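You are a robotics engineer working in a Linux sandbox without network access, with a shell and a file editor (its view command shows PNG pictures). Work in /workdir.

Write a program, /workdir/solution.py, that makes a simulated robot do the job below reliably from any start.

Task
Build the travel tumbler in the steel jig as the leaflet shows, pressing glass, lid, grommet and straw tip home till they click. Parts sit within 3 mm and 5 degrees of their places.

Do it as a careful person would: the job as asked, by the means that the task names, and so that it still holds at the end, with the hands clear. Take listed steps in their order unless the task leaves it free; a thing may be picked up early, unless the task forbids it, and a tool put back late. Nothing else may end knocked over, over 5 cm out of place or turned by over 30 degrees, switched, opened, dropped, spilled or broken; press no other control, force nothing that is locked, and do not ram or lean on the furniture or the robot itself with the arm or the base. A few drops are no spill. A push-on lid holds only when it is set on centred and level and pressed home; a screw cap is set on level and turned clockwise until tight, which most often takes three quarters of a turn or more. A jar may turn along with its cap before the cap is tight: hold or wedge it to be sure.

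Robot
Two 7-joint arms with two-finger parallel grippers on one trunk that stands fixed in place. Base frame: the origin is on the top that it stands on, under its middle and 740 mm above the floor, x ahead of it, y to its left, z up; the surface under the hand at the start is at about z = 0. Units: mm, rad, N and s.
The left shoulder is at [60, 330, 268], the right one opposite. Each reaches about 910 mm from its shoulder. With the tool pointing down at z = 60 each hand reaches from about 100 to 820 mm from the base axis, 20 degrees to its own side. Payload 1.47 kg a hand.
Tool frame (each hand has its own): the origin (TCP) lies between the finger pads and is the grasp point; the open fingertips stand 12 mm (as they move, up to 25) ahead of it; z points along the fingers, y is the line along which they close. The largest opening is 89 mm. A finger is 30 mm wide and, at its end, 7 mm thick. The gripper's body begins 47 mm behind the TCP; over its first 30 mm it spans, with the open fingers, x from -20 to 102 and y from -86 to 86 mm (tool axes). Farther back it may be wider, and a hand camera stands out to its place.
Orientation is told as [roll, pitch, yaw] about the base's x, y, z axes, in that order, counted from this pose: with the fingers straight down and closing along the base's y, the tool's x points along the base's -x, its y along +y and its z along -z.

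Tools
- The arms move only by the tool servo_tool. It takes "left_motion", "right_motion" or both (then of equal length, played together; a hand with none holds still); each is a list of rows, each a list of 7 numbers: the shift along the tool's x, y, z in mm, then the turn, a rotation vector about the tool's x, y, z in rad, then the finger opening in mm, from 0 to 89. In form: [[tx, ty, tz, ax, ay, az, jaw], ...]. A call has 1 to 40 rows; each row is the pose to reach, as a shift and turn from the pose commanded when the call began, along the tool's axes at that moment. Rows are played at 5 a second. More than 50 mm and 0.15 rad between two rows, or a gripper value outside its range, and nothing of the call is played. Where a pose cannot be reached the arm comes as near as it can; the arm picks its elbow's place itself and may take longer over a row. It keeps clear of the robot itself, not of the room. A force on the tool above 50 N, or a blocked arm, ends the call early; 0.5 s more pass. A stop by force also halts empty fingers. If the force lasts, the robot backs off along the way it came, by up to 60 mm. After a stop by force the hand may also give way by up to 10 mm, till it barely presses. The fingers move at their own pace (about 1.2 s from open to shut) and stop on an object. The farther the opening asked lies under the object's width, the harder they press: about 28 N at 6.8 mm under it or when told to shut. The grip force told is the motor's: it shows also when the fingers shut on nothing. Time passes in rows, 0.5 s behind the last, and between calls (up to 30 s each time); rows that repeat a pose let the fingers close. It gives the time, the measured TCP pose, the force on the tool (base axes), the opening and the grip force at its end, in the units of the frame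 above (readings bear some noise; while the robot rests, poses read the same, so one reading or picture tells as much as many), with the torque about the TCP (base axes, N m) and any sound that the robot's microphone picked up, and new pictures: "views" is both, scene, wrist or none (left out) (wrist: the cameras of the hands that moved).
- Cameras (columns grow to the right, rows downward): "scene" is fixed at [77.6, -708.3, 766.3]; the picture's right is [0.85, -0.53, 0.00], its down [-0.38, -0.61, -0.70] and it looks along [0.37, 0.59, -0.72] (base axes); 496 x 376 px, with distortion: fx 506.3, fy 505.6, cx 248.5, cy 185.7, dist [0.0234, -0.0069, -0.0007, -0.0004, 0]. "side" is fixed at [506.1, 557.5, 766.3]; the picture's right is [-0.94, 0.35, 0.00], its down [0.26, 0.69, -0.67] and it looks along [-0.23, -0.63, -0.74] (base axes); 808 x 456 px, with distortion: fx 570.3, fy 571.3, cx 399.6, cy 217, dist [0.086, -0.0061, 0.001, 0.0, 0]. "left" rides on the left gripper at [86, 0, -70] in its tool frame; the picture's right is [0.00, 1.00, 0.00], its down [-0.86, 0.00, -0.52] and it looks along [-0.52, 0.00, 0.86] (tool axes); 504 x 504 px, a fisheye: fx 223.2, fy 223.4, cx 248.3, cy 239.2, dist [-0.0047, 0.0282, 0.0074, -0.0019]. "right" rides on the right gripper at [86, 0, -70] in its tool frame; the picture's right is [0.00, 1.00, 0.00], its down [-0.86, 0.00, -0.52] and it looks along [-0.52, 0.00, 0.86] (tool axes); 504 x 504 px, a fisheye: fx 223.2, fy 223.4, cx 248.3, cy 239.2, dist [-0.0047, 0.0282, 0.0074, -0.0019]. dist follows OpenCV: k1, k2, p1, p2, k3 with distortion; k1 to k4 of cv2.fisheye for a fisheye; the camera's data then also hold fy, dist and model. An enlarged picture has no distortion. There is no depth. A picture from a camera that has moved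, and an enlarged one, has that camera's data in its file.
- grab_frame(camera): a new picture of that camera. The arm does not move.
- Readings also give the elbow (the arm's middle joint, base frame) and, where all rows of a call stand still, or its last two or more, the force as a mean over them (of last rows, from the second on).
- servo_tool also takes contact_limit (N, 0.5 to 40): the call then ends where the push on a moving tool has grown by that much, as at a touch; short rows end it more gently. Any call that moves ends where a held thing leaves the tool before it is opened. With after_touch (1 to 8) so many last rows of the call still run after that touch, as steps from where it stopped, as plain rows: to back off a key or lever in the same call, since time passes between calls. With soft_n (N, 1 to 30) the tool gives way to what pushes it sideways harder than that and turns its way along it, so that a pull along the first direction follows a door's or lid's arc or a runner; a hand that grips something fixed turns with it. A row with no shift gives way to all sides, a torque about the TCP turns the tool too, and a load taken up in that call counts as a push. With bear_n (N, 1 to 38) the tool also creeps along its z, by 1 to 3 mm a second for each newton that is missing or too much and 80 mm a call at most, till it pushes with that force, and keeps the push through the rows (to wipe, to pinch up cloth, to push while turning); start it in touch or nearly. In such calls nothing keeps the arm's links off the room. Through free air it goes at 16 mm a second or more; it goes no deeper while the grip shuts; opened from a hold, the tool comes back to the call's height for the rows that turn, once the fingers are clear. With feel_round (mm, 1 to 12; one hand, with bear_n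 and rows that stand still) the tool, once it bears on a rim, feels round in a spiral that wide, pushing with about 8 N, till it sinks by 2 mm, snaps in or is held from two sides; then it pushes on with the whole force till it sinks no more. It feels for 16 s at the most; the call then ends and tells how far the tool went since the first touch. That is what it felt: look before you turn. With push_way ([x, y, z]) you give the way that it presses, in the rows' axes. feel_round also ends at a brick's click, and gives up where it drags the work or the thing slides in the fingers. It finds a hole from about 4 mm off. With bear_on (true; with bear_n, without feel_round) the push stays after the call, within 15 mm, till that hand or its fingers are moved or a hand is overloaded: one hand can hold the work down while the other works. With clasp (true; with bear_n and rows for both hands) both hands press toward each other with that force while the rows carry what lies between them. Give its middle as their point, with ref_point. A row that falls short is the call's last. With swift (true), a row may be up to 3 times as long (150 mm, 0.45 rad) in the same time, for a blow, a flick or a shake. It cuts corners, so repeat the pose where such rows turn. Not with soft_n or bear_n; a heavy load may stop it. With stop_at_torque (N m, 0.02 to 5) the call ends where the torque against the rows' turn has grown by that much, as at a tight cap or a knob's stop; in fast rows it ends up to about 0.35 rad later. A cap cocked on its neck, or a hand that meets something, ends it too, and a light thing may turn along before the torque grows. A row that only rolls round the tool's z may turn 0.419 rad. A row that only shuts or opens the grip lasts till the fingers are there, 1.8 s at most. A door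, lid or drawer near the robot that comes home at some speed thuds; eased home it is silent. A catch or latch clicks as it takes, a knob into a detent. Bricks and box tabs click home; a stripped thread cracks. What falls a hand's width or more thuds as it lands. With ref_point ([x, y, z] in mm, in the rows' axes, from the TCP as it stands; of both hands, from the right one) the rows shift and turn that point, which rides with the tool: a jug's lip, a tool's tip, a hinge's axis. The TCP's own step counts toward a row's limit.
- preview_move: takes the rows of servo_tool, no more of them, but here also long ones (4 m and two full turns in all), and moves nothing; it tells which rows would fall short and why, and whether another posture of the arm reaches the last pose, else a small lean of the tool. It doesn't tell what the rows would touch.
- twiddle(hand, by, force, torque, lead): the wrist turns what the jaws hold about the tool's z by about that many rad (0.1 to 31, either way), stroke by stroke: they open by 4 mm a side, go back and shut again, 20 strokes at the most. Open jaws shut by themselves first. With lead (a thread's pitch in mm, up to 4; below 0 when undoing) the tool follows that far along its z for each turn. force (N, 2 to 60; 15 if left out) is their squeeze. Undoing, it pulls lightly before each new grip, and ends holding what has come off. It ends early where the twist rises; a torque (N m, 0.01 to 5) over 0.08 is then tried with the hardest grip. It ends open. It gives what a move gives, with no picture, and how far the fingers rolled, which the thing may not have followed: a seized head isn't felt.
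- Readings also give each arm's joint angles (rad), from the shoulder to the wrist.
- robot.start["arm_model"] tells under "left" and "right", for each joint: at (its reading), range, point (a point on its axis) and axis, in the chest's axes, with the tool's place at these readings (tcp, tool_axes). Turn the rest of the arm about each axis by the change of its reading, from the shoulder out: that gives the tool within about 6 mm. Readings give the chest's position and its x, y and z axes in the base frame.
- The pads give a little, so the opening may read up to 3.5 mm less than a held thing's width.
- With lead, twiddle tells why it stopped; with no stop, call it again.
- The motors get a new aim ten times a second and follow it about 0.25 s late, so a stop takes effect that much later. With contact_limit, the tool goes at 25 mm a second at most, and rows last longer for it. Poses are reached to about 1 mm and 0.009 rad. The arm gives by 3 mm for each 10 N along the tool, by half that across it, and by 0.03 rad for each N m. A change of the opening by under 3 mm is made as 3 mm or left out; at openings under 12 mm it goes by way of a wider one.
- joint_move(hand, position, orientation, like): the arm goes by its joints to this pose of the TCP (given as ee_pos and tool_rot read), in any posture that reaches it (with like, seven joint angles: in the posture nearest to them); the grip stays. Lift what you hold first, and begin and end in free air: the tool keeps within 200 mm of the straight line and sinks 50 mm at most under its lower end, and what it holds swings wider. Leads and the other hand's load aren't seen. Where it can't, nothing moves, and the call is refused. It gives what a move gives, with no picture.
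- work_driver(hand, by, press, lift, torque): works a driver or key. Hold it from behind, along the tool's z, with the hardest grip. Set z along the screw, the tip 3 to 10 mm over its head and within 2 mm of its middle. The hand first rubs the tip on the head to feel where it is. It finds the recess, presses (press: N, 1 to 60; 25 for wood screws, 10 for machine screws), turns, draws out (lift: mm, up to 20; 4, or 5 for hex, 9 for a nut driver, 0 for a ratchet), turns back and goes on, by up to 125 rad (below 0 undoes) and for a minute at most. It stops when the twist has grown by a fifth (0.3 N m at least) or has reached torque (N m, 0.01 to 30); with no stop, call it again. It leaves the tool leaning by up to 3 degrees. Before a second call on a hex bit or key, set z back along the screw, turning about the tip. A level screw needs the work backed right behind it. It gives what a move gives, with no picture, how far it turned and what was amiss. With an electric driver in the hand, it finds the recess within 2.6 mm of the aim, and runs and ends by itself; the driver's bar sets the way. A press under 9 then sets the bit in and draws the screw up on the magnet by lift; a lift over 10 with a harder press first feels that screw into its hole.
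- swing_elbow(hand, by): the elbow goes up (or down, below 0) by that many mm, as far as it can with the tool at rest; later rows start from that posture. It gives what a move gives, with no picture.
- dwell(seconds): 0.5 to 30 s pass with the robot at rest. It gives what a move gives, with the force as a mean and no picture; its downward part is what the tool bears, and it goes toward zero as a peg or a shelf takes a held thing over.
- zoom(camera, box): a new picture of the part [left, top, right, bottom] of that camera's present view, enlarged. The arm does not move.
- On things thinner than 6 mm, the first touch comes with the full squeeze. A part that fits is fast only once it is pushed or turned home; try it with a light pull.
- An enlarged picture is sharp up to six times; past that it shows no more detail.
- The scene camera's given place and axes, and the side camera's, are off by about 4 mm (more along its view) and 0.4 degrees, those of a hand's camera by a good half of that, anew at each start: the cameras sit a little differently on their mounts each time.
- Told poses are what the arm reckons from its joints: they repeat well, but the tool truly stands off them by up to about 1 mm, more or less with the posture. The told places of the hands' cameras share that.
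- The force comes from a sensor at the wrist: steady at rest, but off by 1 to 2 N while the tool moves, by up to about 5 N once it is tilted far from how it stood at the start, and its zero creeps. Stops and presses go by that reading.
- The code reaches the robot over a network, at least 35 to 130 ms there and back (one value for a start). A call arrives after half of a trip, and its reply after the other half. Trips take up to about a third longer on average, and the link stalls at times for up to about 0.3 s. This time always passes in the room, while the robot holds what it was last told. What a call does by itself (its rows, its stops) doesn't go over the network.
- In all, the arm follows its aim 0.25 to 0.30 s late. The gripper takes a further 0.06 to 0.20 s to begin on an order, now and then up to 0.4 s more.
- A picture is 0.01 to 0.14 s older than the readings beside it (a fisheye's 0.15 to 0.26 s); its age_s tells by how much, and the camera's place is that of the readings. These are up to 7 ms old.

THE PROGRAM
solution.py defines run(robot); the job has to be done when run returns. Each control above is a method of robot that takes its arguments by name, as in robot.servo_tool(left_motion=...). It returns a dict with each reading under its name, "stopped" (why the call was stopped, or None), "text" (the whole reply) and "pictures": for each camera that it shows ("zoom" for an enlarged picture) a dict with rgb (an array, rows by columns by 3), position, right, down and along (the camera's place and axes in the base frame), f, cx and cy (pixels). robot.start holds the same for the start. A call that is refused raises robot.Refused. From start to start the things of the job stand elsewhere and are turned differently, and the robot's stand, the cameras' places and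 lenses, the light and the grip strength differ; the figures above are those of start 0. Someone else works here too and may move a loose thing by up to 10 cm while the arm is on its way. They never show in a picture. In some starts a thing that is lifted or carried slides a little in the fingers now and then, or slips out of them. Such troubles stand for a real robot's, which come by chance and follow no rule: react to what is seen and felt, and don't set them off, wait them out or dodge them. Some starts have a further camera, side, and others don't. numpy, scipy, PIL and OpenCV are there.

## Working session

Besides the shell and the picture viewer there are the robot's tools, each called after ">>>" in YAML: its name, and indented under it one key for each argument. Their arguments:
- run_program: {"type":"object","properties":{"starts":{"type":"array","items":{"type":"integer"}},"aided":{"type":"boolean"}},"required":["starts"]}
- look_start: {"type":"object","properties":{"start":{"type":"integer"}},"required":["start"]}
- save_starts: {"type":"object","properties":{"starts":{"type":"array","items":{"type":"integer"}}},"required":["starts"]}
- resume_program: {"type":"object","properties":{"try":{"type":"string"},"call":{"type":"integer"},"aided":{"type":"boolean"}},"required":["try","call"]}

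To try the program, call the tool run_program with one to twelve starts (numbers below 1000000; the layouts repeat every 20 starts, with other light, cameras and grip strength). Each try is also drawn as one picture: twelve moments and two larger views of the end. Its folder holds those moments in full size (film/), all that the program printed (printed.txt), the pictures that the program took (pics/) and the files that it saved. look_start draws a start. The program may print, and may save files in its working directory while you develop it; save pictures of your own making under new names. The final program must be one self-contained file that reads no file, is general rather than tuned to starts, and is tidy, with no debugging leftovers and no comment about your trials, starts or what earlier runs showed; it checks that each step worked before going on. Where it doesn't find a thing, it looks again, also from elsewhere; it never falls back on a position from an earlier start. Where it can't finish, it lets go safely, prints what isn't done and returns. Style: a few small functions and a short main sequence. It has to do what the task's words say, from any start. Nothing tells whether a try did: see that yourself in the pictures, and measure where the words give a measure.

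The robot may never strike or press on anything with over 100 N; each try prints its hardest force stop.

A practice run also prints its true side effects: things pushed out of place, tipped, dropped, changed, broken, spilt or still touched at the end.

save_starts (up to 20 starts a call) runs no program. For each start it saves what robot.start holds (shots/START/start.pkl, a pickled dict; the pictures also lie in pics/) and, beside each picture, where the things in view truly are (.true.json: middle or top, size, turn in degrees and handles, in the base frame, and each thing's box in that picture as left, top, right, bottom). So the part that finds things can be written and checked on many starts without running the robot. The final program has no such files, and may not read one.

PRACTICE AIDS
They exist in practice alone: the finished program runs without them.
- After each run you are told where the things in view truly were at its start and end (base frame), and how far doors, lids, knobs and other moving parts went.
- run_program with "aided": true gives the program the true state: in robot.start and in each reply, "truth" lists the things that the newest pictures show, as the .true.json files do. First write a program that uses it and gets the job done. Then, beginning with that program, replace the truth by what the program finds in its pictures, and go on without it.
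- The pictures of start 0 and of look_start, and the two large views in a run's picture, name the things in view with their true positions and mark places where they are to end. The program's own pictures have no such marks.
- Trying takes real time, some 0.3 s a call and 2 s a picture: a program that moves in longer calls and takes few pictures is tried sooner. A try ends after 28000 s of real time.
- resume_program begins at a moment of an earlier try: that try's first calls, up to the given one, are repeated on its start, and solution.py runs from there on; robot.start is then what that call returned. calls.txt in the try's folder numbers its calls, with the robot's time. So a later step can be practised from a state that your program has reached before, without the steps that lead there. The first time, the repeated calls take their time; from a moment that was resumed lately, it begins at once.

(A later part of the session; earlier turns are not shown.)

```bash
cd /workdir && cat dev/job.py
```

```text
def hand_spheres(gap):
    """The hand and wrist as spheres (x, y, z, radius) in the tool frame."""
    fingers = [(x, side * (gap / 2 + out), z, r) for side in (-1, 1) for x, out, z, r in (
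        (-10, 4, fingertips(gap) - 5, 5), (10, 4, fingertips(gap) - 5, 5), (0, 8, -12, 16), (0, 44 - gap / 4, -50, 21))]
    return np.array(fingers + [(0, 0, -72, 26), (82, 0, -72, 26), (45, 0, -95, 26)]
                    + [(0, 0, -z, 48) for z in range(120, 320, 40)])


class Cell:
    """The two hands, and where each thing on the bench was last seen."""

    def __init__(self, robot):
        self.link = Link(robot)
        self.hands = Hand(self.link, "left", 1), Hand(self.link, "right", -1)
        self.things = {}
        self.leaflet = None
        self.trays = {}
        self.built = []

    def tumbler(self):
        return [self.things[part] for part in (JIG, *self.built)]

    def clicks_due(self, part):
        return sum(step.click for step in STEPS[:STEPS.index(part) + 1])

    def clearance(self, pose, gap, held=None, ignore=()):
        """The least distance from the hand, and what it holds, to the things on the bench."""
        spheres = hand_spheres(gap)
        if held:
            spheres = np.vstack([spheres, np.pad(held.hull(), ((0, 0), (0, 1)))])
        points = pose.place + spheres[:, :3] @ pose.axes.T
        hulls = [body.hull() for part, body in self.things.items() if part not in ignore]
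        gaps = []
        for hull in [MAST] + hulls:
            middle = (hull.max(0) + hull.min(0))[:2] / 2
            beside = np.linalg.norm(points[:, :2] - middle, axis=1) - np.linalg.norm(hull[:, :2] - middle, axis=1).max()
            gaps.append(outside(beside, points[:, 2] - hull[:, 2].max()))
        if self.leaflet is not None:
            right, left = self.leaflet
            along, offsets = unit(left - right), points - (left + right) / 2
            ahead = offsets @ (np.cross(UP, along) * np.cos(LEAFLET_LEAN) + UP * np.sin(LEAFLET_LEAN)) + 8
            gaps.append(outside(ahead, np.abs(offsets @ along) - LEAFLET_WIDTH / 2, points[:, 2] - LEAFLET_HEIGHT))
        return (np.min(gaps, 0) - spheres[:, 3]).min()

    def awkwardness(self, hand, pose, gap, ignore=()):
        """How bad a pose is: near to things, near to the arm's own base or to the wrist's stop, or leaning."""
        wrist = np.linalg.norm((pose.place - 247 * pose.axes[:, 2] - hand.shoulder)[:2])
        twist = abs(hand.unwound(pose) - bearing(pose.place - hand.shoulder) - np.pi)
        return (2 * max(22 - self.clearance(pose, gap, ignore=ignore), 0) + 1.5 * max(208 - wrist, 0)
                + 200 * max(twist - 2.45, 0) + 6 * abs(wrapped(pose.yaw - hand.easy_yaw))
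                + 120 * np.linalg.norm(pose.axes[:2, 2]))

    def travel(self, hand, goal):
        """Goes up, across and down to a pose, no higher than it takes to keep clear."""
        start, ignore = hand.aim, (hand.held.part,) if hand.held else ()
        for z in np.arange(max(start.place[2], goal.place[2]), 600, 12):
            way = hand.way(start.at_height(z), goal.at_height(z), np.linspace(0, 1, 25))
            if z > 420 or min(self.clearance(pose, hand.jaw, hand.held, ignore) for pose in way) > 18:
                break
        if z > start.place[2] + 2:
            hand.go(start.at_height(z), 25)
        hand.go(goal.at_height(z))
        if z > goal.place[2] + 0.3 and hand.feel(goal, 5, 6):
            hand.nudge(20 * UP)
            raise Trouble("the hand met something on its way down")


def outside(*distances):
    """The distance to a solid from the distances to its faces; below zero inside it."""
    return np.linalg.norm(np.maximum(distances, 0), axis=0) + np.minimum(np.max(distances, 0), 0)


def lookout(hand, x, y):
    return Pose(np.array([x, y, 330.0]), pointing_down(hand.easy_yaw))


def park(cell, hand):
    cell.travel(hand, lookout(hand, 350, 480 * hand.side))


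def survey(cell):
    """Finds the leaflet, the jig and the trays from high above."""
    views = [View(hand.first_picture, hand.fix, hand.white) for hand in cell.hands]
    plan = Plan(np.array([400.0, 0, 0]), 260, 600, 2.0)
    for hand in cell.hands:
        hand.go(hand.aim.at_height(max(330, hand.aim.place[2])))
    for x, y in (350, 250), (300, 220), (400, 300):
        for hand in sorted(cell.hands, key=lambda hand: -hand.side * hand.aim.place[1]):
            hand.go(lookout(hand, x, y * hand.side))
        views += [hand.wide_view() for hand in cell.hands]
        place, score = plan.likeliest(views, JIG)
        if score > FOUND:
            cell.things[JIG] = standing(JIG, *place)
            cell.leaflet = find_leaflet(plan, views)
            cell.trays = dict(zip(cell.hands, find_trays(plan, views)))
            return
    raise Trouble("the jig is not to be seen")


def search(cell, hand, middle, parts):
    """Looks for upright parts round a place, from two sides; tells which it found."""
    views, found = [], []
    for ahead, outward in (0, 66), (80, -44):
        cell.travel(hand, lookout(hand, np.clip(middle[0] - 40, 290, 380) + ahead, middle[1] + hand.side * outward))
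        views.append(hand.close_view(middle + 135 * circle(12), middle + 110 * circle(12) + 150 * UP))
    plan = Plan(middle, 140, 140, 1.0)
    for part in parts:
        place, score = plan.likeliest(views, part)
        if score > FOUND and np.linalg.norm((place - cell.things[JIG].foot)[:2]) > JIG.radius:
            heading = loop_heading(views, place) if part.loop else 0.0
            cell.things[part] = standing(part, *place[:2], TRAY_FLOOR, heading)
            found.append(part)
    return found


def calibrate(cell, hand):
    """Finds how the hand's camera truly sits, from pictures of the jig taken all round."""
    sights = []
    for yaw, aside, z in (0, 60, 220), (-1.2, -20, 100), (1.2, 0, 200), (1.2, 20, 130), (0, 0, 90):
        jig, axes = cell.things[JIG], pointing_down(hand.easy_yaw + yaw * hand.side)
        above = max(body.top[2] for body in cell.tumbler()) - JIG.height
        cell.travel(hand, Pose(jig.foot + aside * axes[:, 1] + (z + above) * UP, axes))
        view = hand.close_view(jig.hull(10))
        seen = fit(view, jig, jig.top, [4, 4, 3, 0.003, 0.003, 0], hiders=cell.tumbler()[1:])
        if seen.match > SURE:
            sights.append((*view.told, (seen.top - view.eye) @ view.axes))

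    def misfit(state):
        errors = [(state[6:] - place - axes @ state[:3]) @ axes @ turn(state[3:6]) - seen for place, axes, seen in sights]
        return np.r_[np.ravel(errors) / 0.35, state[:3] / 2, state[3:6] / 0.004, (state[8] - JIG.height) / 0.3]

    if len(sights) < 3:
        raise Trouble("the jig does not show clearly")
    state = least_squares(misfit, np.r_[hand.fix, cell.things[JIG].top], loss="soft_l1", f_scale=2).x
    hand.fix = state[:6]
    cell.things[JIG] = standing(JIG, *state[6:8], 0)


def levelling(axis, onto=UP):
    """The least turn that lays an axis onto another."""
    normal = np.cross(unit(axis), onto)
    return turn(unit(normal) * np.arctan2(np.linalg.norm(normal), unit(axis) @ onto))


def carrying(held, axes, foot):
    """The pose, near to axes, in which the held part stands upright at foot, its loop to the right."""
    axes = levelling(axes @ held.axes[:, 2]) @ axes
    if held.part.loop:
        axes = turn((bearing(RIGHT) - bearing(axes @ held.axes[:, 0])) * UP) @ axes
    return Pose(foot - axes @ held.foot, axes)


def grasp_pose(body, yaw, lean, side):
    """Where the hand takes a part: across its middle, or the ring by the wall on one side."""
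    part = body.part
    axes = levelling(UP, body.axes[:, 2]) @ pointing_down(yaw, lean)
    tips = body.at(part.height - part.grip_depth) + side * RING_PINCH * axes[:, 1]
    return Pose(tips - fingertips(part.grip_width) * axes[:, 2], axes)


def choose_grasp(cell, hand, body, shun):
    """The least awkward yaw, lean and side to take a part by, away from the yaws to shun."""
    part = body.part

    def cost(choice):
        pose = grasp_pose(body, *choice)
        total = cell.awkwardness(hand, pose, part.grip_width + 22, (part,))
        total += sum(40 * (abs(wrapped(2 * (choice[0] - yaw))) < 1) for yaw in shun)
        if part.loop:
            over_glass = carrying(pose.to_tool(body), pose.axes, cell.things[GLASS].top)
            total += cell.awkwardness(hand, over_glass, part.grip_width, (part, GLASS))
            total += 500 * (choice[2] * pose.axes[:, 1] @ body.axes[:, 0] > 0.3)
        return total

    return min(product(YAWS, (0, -0.1, 0.1, -0.2, 0.2), (-1, 1) if part.loop else (0,)), key=cost)


def measure(cell, hand, doubt, *guesses):
    """A part's place, from an enlarged picture."""
    body = guesses[0]
    others = [thing for part, thing in cell.things.items() if part is not body.part]
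    hiders = [Fingers(hand.pose, hand.gap), *(thing for thing in others if np.linalg.norm(thing.foot - body.foot) < 260)]
    if body.part is STRAW and body.foot[2] < 10:
        hiders.append(standing(HOLDER, *body.foot))
    view = hand.close_view(*(guess.hull(6 + 1.5 * doubt[0]) for guess in guesses))
    return max((fit(view, guess, guess.top, doubt, hiders=hiders) for guess in guesses), key=lambda seen: seen.match)


def pick(cell, hand, part, shun):
    """Takes a part from where it stands, and lifts it."""
    hand.set_jaw(part.grip_width + 22)
    lean = 0.03 if part is STRAW else 0.003
    choice = choose_grasp(cell, hand, cell.things[part], shun)
    for _ in range(3):
        body = cell.things[part]
        cell.travel(hand, grasp_pose(body, *choice).shifted((part.grip_depth + 22) * UP))
        seen = measure(cell, hand, [4, 4, 0.5, lean, lean, 0.08 * bool(part.loop)], body)
        if seen.match < SURE:
            raise Trouble(f"the {part.name} is not where it was")
        cell.things[part] = seen
        if np.linalg.norm(seen.top - body.top) < 6:
            break
    pose = grasp_pose(seen, *choice)
    hand.go(pose.shifted(-(part.grip_depth + 8) * pose.axes[:, 2]))
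    if hand.feel(pose, 3, 4):
        shun.append(choice[0])
        raise Trouble(f"the fingers met something beside the {part.name}")
    hand.set_jaw(0 if part.loop else part.grip_width - 8)
    if not hand.grips or hand.gap > part.grip_width + 2.5:
        raise Trouble(f"the fingers missed the {part.name}")
    held = hand.pose.to_tool(seen)
    hand.held = held.moved(EYE, [0, -choice[2] * RING_PINCH - held.at(part.height - part.grip_depth)[1], 0])
    hand.go(hand.aim.shifted(30 * seen.axes[:, 2]), 6)


def sight(cell, hand, host):
    """Measures the held part and what it goes onto, in one picture; tells how far either had moved."""
    pose, part, target = hand.pose, hand.held.part, cell.things[host]
    squash = np.diag([1, min(hand.gap / part.grip_width, 1) if part.soft else 1, 1])
    held = pose.to_base(Body(part, hand.held.foot, squash @ hand.held.axes))
    fingers = Fingers(pose, hand.gap)
    view = hand.close_view(held.hull(7), *(target.at(host.height - down) + (host.radius + 8) * circle(12) for down in (-4, 15)))
    pivot = held.at(part.height - part.grip_depth / 2)
    seen = fit(view, held, pivot, [2.5, 0.6, 3.5, *((0.05, 0.06, 0.04) if part.loop else (0.012, 0.06, 0))], pose.axes, [fingers])
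    hiders = [fingers, seen, *(body for body in cell.tumbler() if body.part is not host)]
    lean = 0.015 if host is STRAW else 0.002
    found = fit(view, target, target.top, [2.5, 2.5, 0.5, lean, lean, 0], hiders=hiders)
    if min(seen.match, found.match) < SURE:
        return np.inf
    in_tool, before = pose.to_tool(seen), hand.held
    hand.held = Body(part, in_tool.foot, Rotation.from_matrix(np.linalg.solve(squash, in_tool.axes)).as_matrix())
    cell.things[host] = found
    return max(np.abs(hand.held.hull() - before.hull()).max(), np.linalg.norm(found.top - target.top))


def line_up(cell, hand, host):
    """Holds the part beside and above its place until a picture agrees with what the hand believes."""
    part = hand.held.part

    def cost(yaw):
        axes = turn((yaw - hand.aim.yaw) * UP) @ hand.aim.axes
        seated = carrying(hand.held, axes, cell.things[JIG].foot + part.seat * UP)
        return cell.awkwardness(hand, seated, part.grip_width + 14, (part, JIG, *cell.built))

    axes = turn((min(YAWS, key=cost) - hand.aim.yaw) * UP) @ hand.aim.axes
    for aside in 0, 0, 12, -12:
        pose = carrying(hand.held, axes, cell.things[host].top + 24 * UP)
        peek = [54, 44 + aside / 3, 0] if part is STRAW else [-0.9 * part.radius, aside, 0]
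        cell.travel(hand, pose.shifted(pointing_down(pose.yaw) @ peek))
        if sight(cell, hand, host) < 4:
            return
    raise Trouble(f"the {part.name} and its place do not show clearly")


def bear_down(hand, line, zero, force, done):
    """Pushes down along the line through a pose in small steps, up to a force or until done."""
    for _ in range(70):
        felt = hand.force - zero
        if done() or felt[2] > force - 0.7:
            return
        aside = np.clip(0.3 * felt + 0.5 * (line.place - hand.pose.place), -1.2, 1.2)
        if hand.nudge(np.r_[aside[:2], -np.clip((force - felt[2]) / 2, 0.8, 1.8)]):
            return


def ease_off(hand, line):
    hand.play([line.at_height(hand.pose.place[2] + 0.3)] * 2)


def insert(cell, hand, part):
    """Lowers the held part into its place and lets go of it."""
    host, link = HOSTS[part], cell.link
    for miss in (0, 0), (0, 0), (1.2, 0), (-1.2, 0), (0, 1.2), (0, -1.2):
        line_up(cell, hand, host)
        mouth = cell.things[host].top + [*miss, 0]
        entry = carrying(hand.held, hand.aim.axes, mouth)
        depth = part.height - part.grip_depth if part.loop else mouth[2] - part.seat
        hand.go(entry.shifted(10 * UP))
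        hand.go(entry.shifted(4 * UP))
        zero = hand.force

        def sunk():
            return mouth[2] - hand.pose.to_base(hand.held).foot[2]

        hand.feel(entry.shifted(-(depth + 3) * UP), 2.2, 2.5)
        if sunk() < depth - 1.5:
            bear_down(hand, entry, zero, 3 if part.soft or part.loop else 7, lambda: sunk() > depth - 1.5)
        if sunk() > min(depth - 3, 4):
            break
        hand.go(hand.aim.shifted(14 * UP))
    else:
        raise Trouble(f"the {part.name} does not go in")
    if host is STRAW:
        entry = carrying(hand.held, hand.aim.axes, cell.things[GROMMET].top)
    if part.click:
        bear_down(hand, entry, zero, 0.85 * float(hand.reading("grip_force")), lambda: link.clicks >= cell.clicks_due(part))
    ease_off(hand, entry)
    cell.things[part] = hand.pose.to_base(hand.held)
    let_go(hand)
    hand.go(hand.aim.at_height(max(cell.things[part].top[2], mouth[2]) + 50), 12)


def let_go(hand):
    width, hand.held = hand.held.part.grip_width, None
    hand.set_jaw(width + 16)


def tips_at(spot, yaw, gap):
    return Pose(spot + fingertips(gap) * UP, pointing_down(yaw))


def press(cell, hand, spot, yaw, gap, end, force, done=lambda: False):
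    """Brings the fingertips down from above a spot, to a height at most, and presses on what they meet."""
    line = tips_at(spot, yaw, gap)
    hand.set_jaw(gap)
    hand.go(line.shifted(16 * UP))
    hand.go(line.shifted(8 * UP))
    zero = hand.force
    hand.feel(line.at_height(end + fingertips(gap)), 2.2, 2.5)
    bear_down(hand, line, zero, force, lambda: done() or hand.pose.place[2] < end + fingertips(gap) + 0.5)
    ease_off(hand, line)
    hand.set_jaw(gap and gap + 6)
    hand.go(line.shifted(26 * UP), 12)


def push_home(cell, hand, part, again):
    """Presses a part into its place with the fingertips; a ring or band first flush with the glass, then down along it."""
    body, host, end = cell.things[part], cell.things[HOSTS[part]], part.seat + part.height - 3
    spot = np.r_[host.top[:2], max(body.top[2], host.top[2])]
    if part.click:
        press(cell, hand, spot, hand.aim.yaw, part.push_gap, end, 40, lambda: cell.link.clicks >= cell.clicks_due(part))
    elif host.part is not GLASS or body.top[2] > host.top[2] - 1:
        press(cell, hand, spot, hand.aim.yaw, part.push_gap, end, 6)
    else:
        press(cell, hand, spot + (5.5 + 0.8 * (-1) ** again * (again > 1)) * RIGHT, np.pi, 62, end, 4)


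def turn_loop(cell, hand):
    """Turns the carry ring on the glass by closing the fingers round its loop, where that belongs."""
    spot = np.r_[cell.things[GLASS].top[:2], RING.seat + 3] + (LOOP_OFFSET + 5) * RIGHT
    pose = tips_at(spot, np.pi / 2, 26)
    hand.set_jaw(52)
    cell.travel(hand, pose.shifted(35 * UP))
    if not hand.feel(pose, 3, 3):
        hand.set_jaw(26.2)
        hand.set_jaw(52)
    hand.go(pose.shifted(55 * UP), 12)


def inspect(cell, hand, part):
    """Looks how a part that has been put on sits."""
    last = cell.things[part]
    home = standing(part, *cell.things[HOSTS[part]].top[:2], part.seat, bearing(last.axes[:, 0]))
    doubt = [1, 1, 4, 0.06, 0.06, 0.06] if part.loop else [0.7, 0.7, 2.5, 0.02, 0.02, 0]
    seen = measure(cell, hand, doubt, home, last)
    if seen.match > SURE:
        cell.things[part] = seen
    return seen


def settle(cell, hand, part):
    """Presses and turns a part until it is heard and seen to sit in its place."""
    for again in range(7):
        seen = inspect(cell, hand, part)
        seated = seen.match > SURE and abs(seen.foot[2] - part.seat) < 2.2 and seen.tilt < 0.07
        if not seated or cell.link.clicks < cell.clicks_due(part):
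            push_home(cell, hand, part, again)
        elif part.loop and seen.axes[:, 0] @ RIGHT < np.cos(0.04):
            turn_loop(cell, hand)
        else:
            return
    raise Trouble(f"the {part.name} does not sit in its place")


def install(cell, hand, part):
    """Brings one part from its tray into its place, and makes sure of it."""
    shun = []
    for _ in range(4):
        try:
            pick(cell, hand, part, shun)
            insert(cell, hand, part)
            break
        except Trouble as trouble:
            print("Trying again:", trouble)
            if hand.held and not isinstance(trouble, Slipped):
                raise
            hand.held = None
            hand.set_jaw(part.grip_width + 22)
            hand.go(hand.aim.shifted(50 * UP), 10)
            if not search(cell, hand, cell.trays[hand], [part]):
                raise
    else:
        raise Trouble(f"the {part.name} could not be taken")
    settle(cell, hand, part)
    cell.built.append(part)


def run(robot):
    cell = Cell(robot)
    try:
        survey(cell)
        for hand in cell.hands:
            park(cell, hand)
        for hand, parts in zip(cell.hands, (STEPS[:4], STEPS[4:])):
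            search(cell, hand, cell.trays[hand], parts)
            calibrate(cell, hand)
            park(cell, hand)
        for hand, parts in zip(cell.hands, (STEPS[:4], STEPS[4:])):
            for part in parts:
                install(cell, hand, part)
            park(cell, hand)
    except (Trouble, robot.Refused) as trouble:
        print(f"Stopped: {trouble}. Not done:", ", ".join(part.name for part in STEPS if part not in cell.built))
```

```bash
cd /workdir && cat dev/tail.py dev/build.sh dev/sum.sh dev/seg.sh dev/probe.sh dev/probe_base.py
```

```text
# ---- development logging (not part of the final program)
import builtins, pickle, time, functools, traceback
from PIL import Image
np.set_printoptions(precision=1, suppress=True, linewidth=250)
_S = dict(depth=0, n=0, truth={}, t0=time.process_time(), cell=None)
def log(*a):
    with open('log.txt', 'a') as f: builtins.print(' '*_S['depth'], *a, file=f)
def print(*a):
    builtins.print(*a); log('PRINT', *a)
def _short(x):
    if isinstance(x, Part): return x.name
    if isinstance(x, Hand): return x.name
    if isinstance(x, (float, np.floating)): return '%.2f' % x
    if isinstance(x, (bool, np.bool_, int)): return str(x)
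    if isinstance(x, (tuple, list)): return '(' + ','.join(_short(y) for y in x) + ')'
    return ''
def _wrap(name):
    f = globals()[name]
    @functools.wraps(f)
    def g(*a, **k):
        if a and isinstance(a[0], Cell): _S['cell'] = a[0]
        log('>', name, *[s for s in map(_short, a) if s], 'call', _S['n']); _S['depth'] += 1
        try: r = f(*a, **k)
        except Exception as e:
            log('!', name, type(e).__name__, e); raise
        finally: _S['depth'] -= 1
        if r is not None and _short(r): log('<', name, _short(r))
        if name == 'calibrate': log('  fix', a[1].fix*[1, 1, 1, 1e3, 1e3, 1e3], 'jig', a[0].things[JIG].foot)
        return r
    globals()[name] = g
for _n in 'survey search calibrate choose_grasp pick sight line_up bear_down insert push_home settle install recover put_back turn_loop stand_up turn_over find'.split():
    if _n in globals(): _wrap(_n)
_servo = Link.servo
def servo(self, **o):
    r = _servo(self, **o); R = self.readings; _S['n'] += 1
    h = 'left' if 'left_motion' in o else 'right'; rows = o[h+'_motion']
    extra = [l[:150] for l in R['text'].split('\n') if not l.startswith(('left_', 'right_', 'chest', 'time_s', 'left joints', 'right joints'))]
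    extra = ' | '.join(extra).split(': the force on the tool changed')[0]
    log('.', h[0], len(rows), 't%.0f' % R['time_s'], R[h+'_ee_pos'], np.degrees(R[h+'_tool_rot']), 'F', R[h+'_ft_force'], 'gap', R[h+'_finger_gap'], R[h+'_grip_force'], extra)
    return r
Link.servo = servo
def _centre(t):
    a = np.radians(t['yaw']); return np.array(t['centre']) - 11.5*np.array([np.cos(a), np.sin(a), 0])*('ring' in t['name'])
_fit = fit
def fit(view, guess, pivot, doubt, frame=EYE, hiders=()):
    t = time.process_time(); b = _fit(view, guess, pivot, doubt, frame, hiders); t = time.process_time()-t
    T = _S['truth'].get(b.part.name.split()[-1]); c = b.at(b.part.height/2)
    log('fit', b.part.name, 'm%.2f' % b.match, 'mid', c, 'moved', c-guess.at(b.part.height/2), 'tilt', np.degrees(unit(b.axes[:, 2])[:2]), 'head %.0f' % np.degrees(bearing(b.axes[:, 0])) if b.part.loop else '',
        *(('ERR', c-_centre(T), 'T', T['tilt'], T['yaw']) if T else ()), '#%d %.1fs' % (_S['n'], t))
    im = (255*np.clip(view.rgb/255, 0, 1)**.7).astype(np.uint8)
    for u in view.pixels(b.edges(view.eye, hiders)[0]): cv2.circle(im, tuple((u*16).astype(int)), 10, (255, 255, 0), -1, cv2.LINE_AA, 4)
    nm = 'fit%03d_%s' % (_S['n'], b.part.name.split()[-1]); Image.fromarray(im).save(nm+'.jpg', quality=88)
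    d = dict(view.__dict__); d['rgb'] = d['rgb'].astype(np.float16)
    H = [('F', h.pose.place, h.pose.axes, h.gap) if isinstance(h, Fingers) else (h.part.name, h.foot, h.axes) for h in hiders]
    pickle.dump(dict(view=d, guess=(guess.part.name, guess.foot, guess.axes), pivot=pivot, doubt=doubt, frame=frame, hiders=H, truth=T, result=(b.foot, b.axes, b.match)), open(nm+'.pkl', 'wb'))
    return b
_likeliest = Plan.likeliest
def likeliest(self, views, part, *a):
    r = _likeliest(self, views, part, *a); log('likeliest', part.name, r[0], '%.2f' % r[1]); return r
Plan.likeliest = likeliest
class _Spy:
    def __init__(s, robot): s.r = robot
    def __getattr__(s, k):
        v = getattr(s.r, k)
        if k not in ('zoom', 'grab_frame'): return v
        def g(**a):
            r = v(**a); _S['n'] += 1
            _S['truth'] = {t['name'].split()[-1]: t for t in r.get('truth', [])}
            for n, t in _S['truth'].items():
                if t.get('tilt', 0) > 15 and n not in ('towel', 'leaflet'): log('TILTED', n, t['centre'], t['tilt'], t['yaw'])
            return r
        return g
_run = run
def run(robot):
    t = time.time()
    try: _run(_Spy(robot))
    except Exception: log(traceback.format_exc()); raise
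    log('END real %.0f cpu %.0f' % (time.time()-t, time.process_time()-_S['t0']), 'clicks', _S['cell'].link.clicks)
cd /workdir; cat dev/vision.py dev/finder.py dev/motion.py dev/job.py > solution.py
[ "$1" = final ] || cat dev/tail.py >> solution.py
python -c "import solution"; rm -rf __pycache__
# sum.sh run : compact log
grep -v '^ *\. ' /workdir/runs/$1/log.txt | grep -v 'choose_grasp.*call\|> line_up\|> sight\|> bear_down\|> pick\|> seated\|> insert\|< seated True\|likeliest.* \(0.[789]\|1\.\)' | sed -e 's/^ *//' -e 's/  */ /g' -e 's/\[ /[/g' -e 's/ \]/]/g' -e 's/ [0-9.]*s$//' | cut -c1-${2:-170}
# seg.sh run from-pattern to-pattern
sed -n "/$2/,/$3/p" /workdir/runs/$1/log.txt | sed -e 's/^ *//' -e 's/stopped in row/stop/' -e 's/  */ /g' -e 's/\[ /[/g' -e 's/, /,/g' | cut -c1-${4:-150}
cd /workdir; sh dev/build.sh; cat dev/probe_base.py $1 >> solution.py

# ---- probe harness
def truth(robot, cam='scene'):
    r = robot.r.grab_frame(camera=cam); return {t['name'].split()[-1]: t for t in r.get('truth', [])}
def tell(robot, *names, cams=('scene',)):
    T = {}
    for c in cams: T.update(truth(robot, c))
    log('TRUTH', *['%s %s t%s y%s' % (n, T[n]['centre'], T[n]['tilt'], T[n]['yaw']) for n in names if n in T]); return T
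def snap(robot, name, point, size=70, cam='scene'):
    p = robot.r.grab_frame(camera=cam)['pictures'][cam]; v = View(p); u = v.pixels(np.array(point, float)); h = size/2*v.focal[0]/np.linalg.norm(point-v.eye)
    z = robot.r.zoom(camera=cam, box=[int(u[0]-h), int(u[1]-h), int(u[0]+h), int(u[1]+h)])['pictures']['zoom']['rgb']
    Image.fromarray((255*(z/255)**.7).astype(np.uint8)).save(name+'.jpg')
def probe_cell(robot, fixes={}, jaws={}):
    start = dict(robot.r.start); start['pictures'] = {n: robot.r.grab_frame(camera=n)['pictures'][n] for n in ('left', 'right')}
    robot.start = start
    cell = Cell(robot); _S['cell'] = cell
    for h in cell.hands:
        h.fix = np.array(fixes.get(h.name, np.zeros(6)))*[1, 1, 1, 1e-3, 1e-3, 1e-3]; h.jaw = jaws.get(h.name, h.gap)
    return cell
def run(robot):
    try: probe(_Spy(robot))
    except Exception: log(traceback.format_exc())
```

```bash
cd /workdir && ls runs | tail -20 && sh dev/sum.sh 020_start6 200 | head -120
```

```text
016_start1
016_start3
016_start4
016_start5
016_start9
017_start4
018_start4
019_start4
020_start0
020_start1
020_start10
020_start11
020_start12
020_start13
020_start15
020_start3
020_start4
020_start6
020_start7
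020_start8
> survey call 0
> search left (boot,glass,cork band,carry ring) call 8
< search (boot,glass,cork band,carry ring)
> calibrate left call 12
fit jig m0.83 mid [291.5 6.6 8.2] moved [-0.5 2.6 -2.8] tilt [-0. -0.] ERR [-1.5 2.6 -2.8] T 0 -14.0 #15
fit jig m0.83 mid [295.6 7. 9.] moved [3.6 3. -2.] tilt [0. 0.1] ERR [2.6 3. -2.] T 0 -14.0 #18
fit jig m0.85 mid [290.8 2.5 8.7] moved [-1.2 -1.5 -2.3] tilt [-0. 0.1] ERR [-2.2 -1.5 -2.3] T 0 -14.0 #21
fit jig m0.84 mid [290.6 2.5 8.7] moved [-1.4 -1.5 -2.3] tilt [-0. 0.] ERR [-2.4 -1.5 -2.3] T 0 -14.0 #24
fit jig m0.78 mid [291.6 6.3 8.8] moved [-0.4 2.3 -2.2] tilt [0. 0.] ERR [-1.4 2.3 -2.2] T 0 -14.0 #27
fix [-1.9 -0.9 -3.2 0.7 -2.4 -0.3] jig [294. 3.9 0.]
> search right (lid,grommet,straw,straw tip) call 29
< search (lid,grommet,straw,straw tip)
> calibrate right call 33
fit jig m0.89 mid [291.7 2.5 11.3] moved [-2.3 -1.3 0.3] tilt [0. -0.1] ERR [-1.3 -1.5 0.3] T 0 -14.0 #36
fit jig m0.89 mid [294.8 3.2 11.9] moved [0.8 -0.7 0.9] tilt [0.1 -0.1] ERR [1.8 -0.8 0.9] T 0 -14.0 #39
fit jig m0.87 mid [290.5 4.9 11.3] moved [-3.5 1. 0.3] tilt [-0. -0.1] ERR [-2.5 0.9 0.3] T 0 -14.0 #42
fit jig m0.85 mid [290.2 4.6 11.9] moved [-3.8 0.7 0.9] tilt [-0. -0.1] ERR [-2.8 0.6 0.9] T 0 -14.0 #45
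fit jig m0.86 mid [291.9 2.1 12.] moved [-2.1 -1.7 1.] tilt [0. -0.1] ERR [-1.1 -1.9 1.] T 0 -14.0 #48
fix [0.8 -2.6 -0.7 -1.3 0.4 -0.1] jig [292.8 4.7 0.]
> install left boot call 50
< choose_grasp (2.09,0,0)
fit boot m0.09 mid [271.6 240.8 19.3] moved [-6.4 7.8 0.3] tilt [0. -0.] ERR [-51.4 21.8 0.3] T 0 93.0 #55
! pick Trouble the boot is not where it was
PRINT Trying again: the boot is not where it was
> search left (boot) call 57
< search (boot)
< choose_grasp (0.52,0,0)
fit boot m0.86 mid [323.6 218.5 19.2] moved [-0.4 0.5 0.2] tilt [0. 0.1] ERR [0.6 -0.5 0.2] T 0 93.0 #67
fit boot m0.81 mid [293.5 30.7 59.7] moved [0.6 -0.3 -0.2] tilt [-0.4 0.1] ERR [0.5 -0.3 -0.3] T 0 153.0 #75
fit jig m0.87 mid [293.9 3.9 10.8] moved [1.2 -0.8 -0.2] tilt [-0. 0.] ERR [0.9 -0.1 -0.2] T 0 -14.0 #75
< sight 1.39
> settle left boot call 81
fit boot m0.86 mid [293.7 4.1 25.8] moved [-0.2 0.1 -0.2] tilt [-0.1 0.] ERR [0.7 0.1 -0.2] T 0 153.0 #82
fit boot m0.86 mid [293.7 4.1 25.8] moved [0.1 0.7 0.2] tilt [-0.1 0.] ERR [0.7 0.1 -0.2] T 0 153.0 #82
> install left glass call 82
< choose_grasp (1.57,0,0)
fit glass m0.88 mid [387.5 326.4 70.] moved [2.5 -1.6 0.] tilt [-0.1 -0.1] ERR [0.5 -0.6 0.] T 0 91.0 #86
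fit glass m0.72 mid [294.1 28.2 129.] moved [0.3 0.4 -0.2] tilt [0.4 0.3] ERR [1.1 0.2 -0.] T 1 91.0 #94
fit boot m0.62 mid [294. 3.6 25.7] moved [0.2 -0.5 -0.1] tilt [-0.1 -0.] ERR [1. -0.4 -0.3] T 0 153.0 #94
< sight 0.64
> settle left glass call 107
fit glass m0.87 mid [293.9 3.7 80.6] moved [-0.1 0.1 -0.4] tilt [-0.1 -0.2] ERR [0.9 -0.3 -0.4] T 0 91.0 #108
fit glass m0.86 mid [293.9 3.7 80.6] moved [-0. 0.7 -0.1] tilt [-0.1 -0.2] ERR [0.9 -0.3 -0.4] T 0 91.0 #108
> install left cork band call 108
< choose_grasp (1.57,0,0)
fit cork band m0.86 mid [388.9 232.7 26.] moved [2.9 -1.3 0.] tilt [-0.1 0.1] ERR [0.9 -0.3 0.] T 0 91.0 #112
fit cork band m0.80 mid [294.2 29.3 192.3] moved [0.6 0.2 0.4] tilt [0.2 0.4] ERR [0.2 0.3 0.3] T 1 91.0 #119
fit glass m0.84 mid [293.5 3.9 80.5] moved [-0.4 0.3 -0.1] tilt [-0.1 -0.2] ERR [0.5 -0.1 -0.5] T 0 91.0 #119
< sight 0.60
> settle left cork band call 125
fit cork band m0.94 mid [293.3 4.1 94.9] moved [-0.1 0.3 -0.1] tilt [-0.1 -0.] ERR [1.3 0.1 -0.1] T 0 91.0 #126
fit cork band m0.94 mid [293.3 4.1 94.8] moved [-0. 0.1 -0.5] tilt [-0.1 -0.] ERR [1.3 0.1 -0.2] T 0 91.0 #126
> install left carry ring call 126
< choose_grasp (0.79,0,-1)
fit carry ring m0.82 mid [287.8 318.3 10.9] moved [1.8 -0.7 -0.1] tilt [-0. -0.] head 151 ERR [0.7 -0.1 -0.1] T 0 151.0 #130
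fit carry ring m0.81 mid [269.7 9.9 178.6] moved [1.4 -1.1 0.2] tilt [0.9 1.1] head -89 ERR [-0.1 -0.6 -0.4] T 1 -89.0 #137
fit glass m0.89 mid [294.1 3.1 80.8] moved [0.7 -0.9 0.3] tilt [-0.2 -0.] ERR [1.1 -0.9 -0.2] T 0 91.0 #137
< sight 2.62
> settle left carry ring call 143
fit carry ring m0.36 mid [294. 3.6 133.5] moved [0.1 0.5 11.5] tilt [-0.7 -4.2] head -92 ERR [1. 0.1 -2.5] T 10 -90.0 #144
fit carry ring m0.77 mid [293. 3.1 138.] moved [-0.2 0.8 -7.9] tilt [-0.1 -10.1] head -90 ERR [0. -0.4 2.] T 10 -90.0 #144
> push_home left carry ring 0 call 144
fit carry ring m0.70 mid [293.4 3.1 121.9] moved [-0.6 0. -0.1] tilt [0.3 -0.4] head -86 ERR [0.2 -0.4 -0.1] T 0 -86.0 #164
fit carry ring m0.37 mid [292.4 3. 127.3] moved [-0.6 -0.2 -10.7] tilt [1.4 -6.9] head -84 ERR [-0.8 -0.5 5.3] T 0 -86.0 #164
> turn_loop left call 164
fit carry ring m0.73 mid [293.4 3.7 122.2] moved [-0.5 0.7 0.2] tilt [-0.4 0.2] head -87 ERR [1. 0.2 0.2] T 0 -87.0 #172
fit carry ring m0.72 mid [293.4 3.7 122.2] moved [0.1 0.7 0.4] tilt [-0.4 0.1] head -87 ERR [1. 0.2 0.2] T 0 -87.0 #172
> turn_loop left call 172
fit carry ring m0.73 mid [293.3 3.7 122.4] moved [-0.6 0.7 0.4] tilt [-0.4 0.1] head -88 ERR [0.7 0.2 0.4] T 0 -88.0 #180
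fit carry ring m0.74 mid [293.3 3.8 122.3] moved [-0.1 0. 0.1] tilt [-0.5 0.1] head -88 ERR [0.7 0.3 0.3] T 0 -88.0 #180
> install right lid call 182
< choose_grasp (4.71,0,0)
fit lid m0.95 mid [392.5 -173.6 18.6] moved [1.5 1.4 0.1] tilt [-0.1 0.] ERR [0.5 0.4 -0.4] T 0 94.0 #187
fit lid m0.84 mid [294.5 -21.6 183.] moved [-0.1 -0. -0.2] tilt [0. 0.1] ERR [-0.5 0.4 -0.] T 0 94.0 #194
fit glass m0.84 mid [292.8 4.1 81.2] moved [-1.4 1. 0.4] tilt [-0.1 0.] ERR [-0.2 1.1 0.2] T 0 91.0 #194
< sight 1.65
> settle right lid call 208
fit lid m0.93 mid [292.9 4.1 151.9] moved [0.2 -0. 1.4] tilt [0. 0.1] ERR [-0.1 0.1 -0.1] T 0 93.0 #209
fit lid m0.93 mid [292.9 4.1 151.8] moved [0.6 0.5 -0.1] tilt [0. 0.1] ERR [-0.1 0.1 -0.2] T 0 93.0 #209
> push_home right lid 0 call 209
fit lid m0.89 mid [293.4 4.4 150.4] moved [0.7 0.3 -0.1] tilt [-0. 0.1] ERR [0.4 0.4 -0.6] T 0 93.0 #225
fit lid m0.89 mid [293.4 4.4 150.4] moved [0.5 0.3 -1.4] tilt [-0. 0.1] ERR [0.4 0.4 -0.6] T 0 93.0 #225
> install right grommet call 225
< choose_grasp (4.71,0,0)
fit grommet m0.81 mid [282.5 -181. 14.2] moved [1.5 1. -0.3] tilt [-0. -0.1] ERR [0.5 0. -0.8] T 0 94.0 #229
fit grommet m0.89 mid [294.1 -6. 197.3] moved [-0. -0. -0.] tilt [0. -0.7] ERR [0.1 0. 0.3] T 0 91.0 #236
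fit lid m0.88 mid [293.3 4.6 150.8] moved [-0.1 0.2 0.3] tilt [-0. 0.1] ERR [0.3 0.6 -0.2] T 0 93.0 #236
< sight 0.38
> settle right grommet call 248
fit grommet m0.92 mid [293. 4.6 164.5] moved [-0.3 -0. 1.] tilt [-0.7 -1.9] ERR [0. 0.6 -0.5] T 0 90.0 #249
fit grommet m0.93 mid [293. 4.5 164.4] moved [-0.1 0.7 -0.1] tilt [-0.6 -2.] ERR [0. 0.5 -0.6] T 0 90.0 #249
> push_home right grommet 0 call 249
fit grommet m0.88 mid [293.5 5.1 163.8] moved [0.2 0.5 0.3] tilt [-0.5 -1.7] ERR [-0.5 0.1 -0.2] T 0 90.0 #266
fit grommet m0.90 mid [293.5 5.1 163.8] moved [0.5 0.6 -0.6] tilt [-0.6 -2.] ERR [-0.5 0.1 -0.2] T 0 90.0 #266
> install right straw call 266
< choose_grasp (4.71,0,0)
fit straw m0.93 mid [398. -265.4 102.4] moved [1. 0.6 -0.1] tilt [-0.1 0.1] ERR [0. 0.6 -0.6] T 0 94.0 #270
fit straw m0.94 mid [337.9 59.1 294.8] moved [-0.3 -0. 0.7] tilt [0.1 -0.] ERR [-0.1 0.1 0.8] T 0 94.0 #277
fit grommet m0.80 mid [293.6 5. 163.4] moved [0.1 -0.1 -0.4] tilt [-0.6 -2.] ERR [-0.4 -0. -0.6] T 0 90.0 #277
< sight 0.70
> settle right straw call 284
fit straw m0.94 mid [293.3 5.6 118.1] moved [-0.2 0.9 0.6] tilt [0. -0.5] ERR [0.3 1.6 0.1] T 0 94.0 #285
fit straw m0.92 mid [293.3 5.2 117.8] moved [0.1 1. -0.3] tilt [0. -0.4] ERR [0.3 1.2 -0.2] T 0 94.0 #285
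> install right straw tip call 285
< choose_grasp (4.71,0,0)
fit straw tip m0.96 mid [288.2 -272.3 21.] moved [0.2 -0.3 0.] tilt [-0. 0.1] ERR [0.2 0.7 0.] T 0 94.0 #289
fit straw tip m0.89 mid [294.6 -2.5 255.1] moved [-0. -1.2 -0.2] tilt [-0. 0.3] ERR [-0.4 -0.5 0.1] T 0 94.0 #296
fit straw m0.91 mid [293.2 6.3 118.2] moved [-0.1 0.7 0.1] tilt [0.1 -1.1] ERR [0.2 2.3 0.2] T 0 94.0 #296
< sight 1.27
> settle right straw tip call 311
fit straw tip m0.94 mid [292.9 4.7 219.4] moved [-0.3 0.2 0.4] tilt [0. 0.3] ERR [-0.1 0.7 0.4] T 0 94.0 #312
fit straw tip m0.94 mid [292.9 4.7 219.3] moved [-0.4 0.4 0.4] tilt [0. 0.3] ERR [-0.1 0.7 0.3] T 0 94.0 #312
END real 619 cpu 18 clicks 4
```

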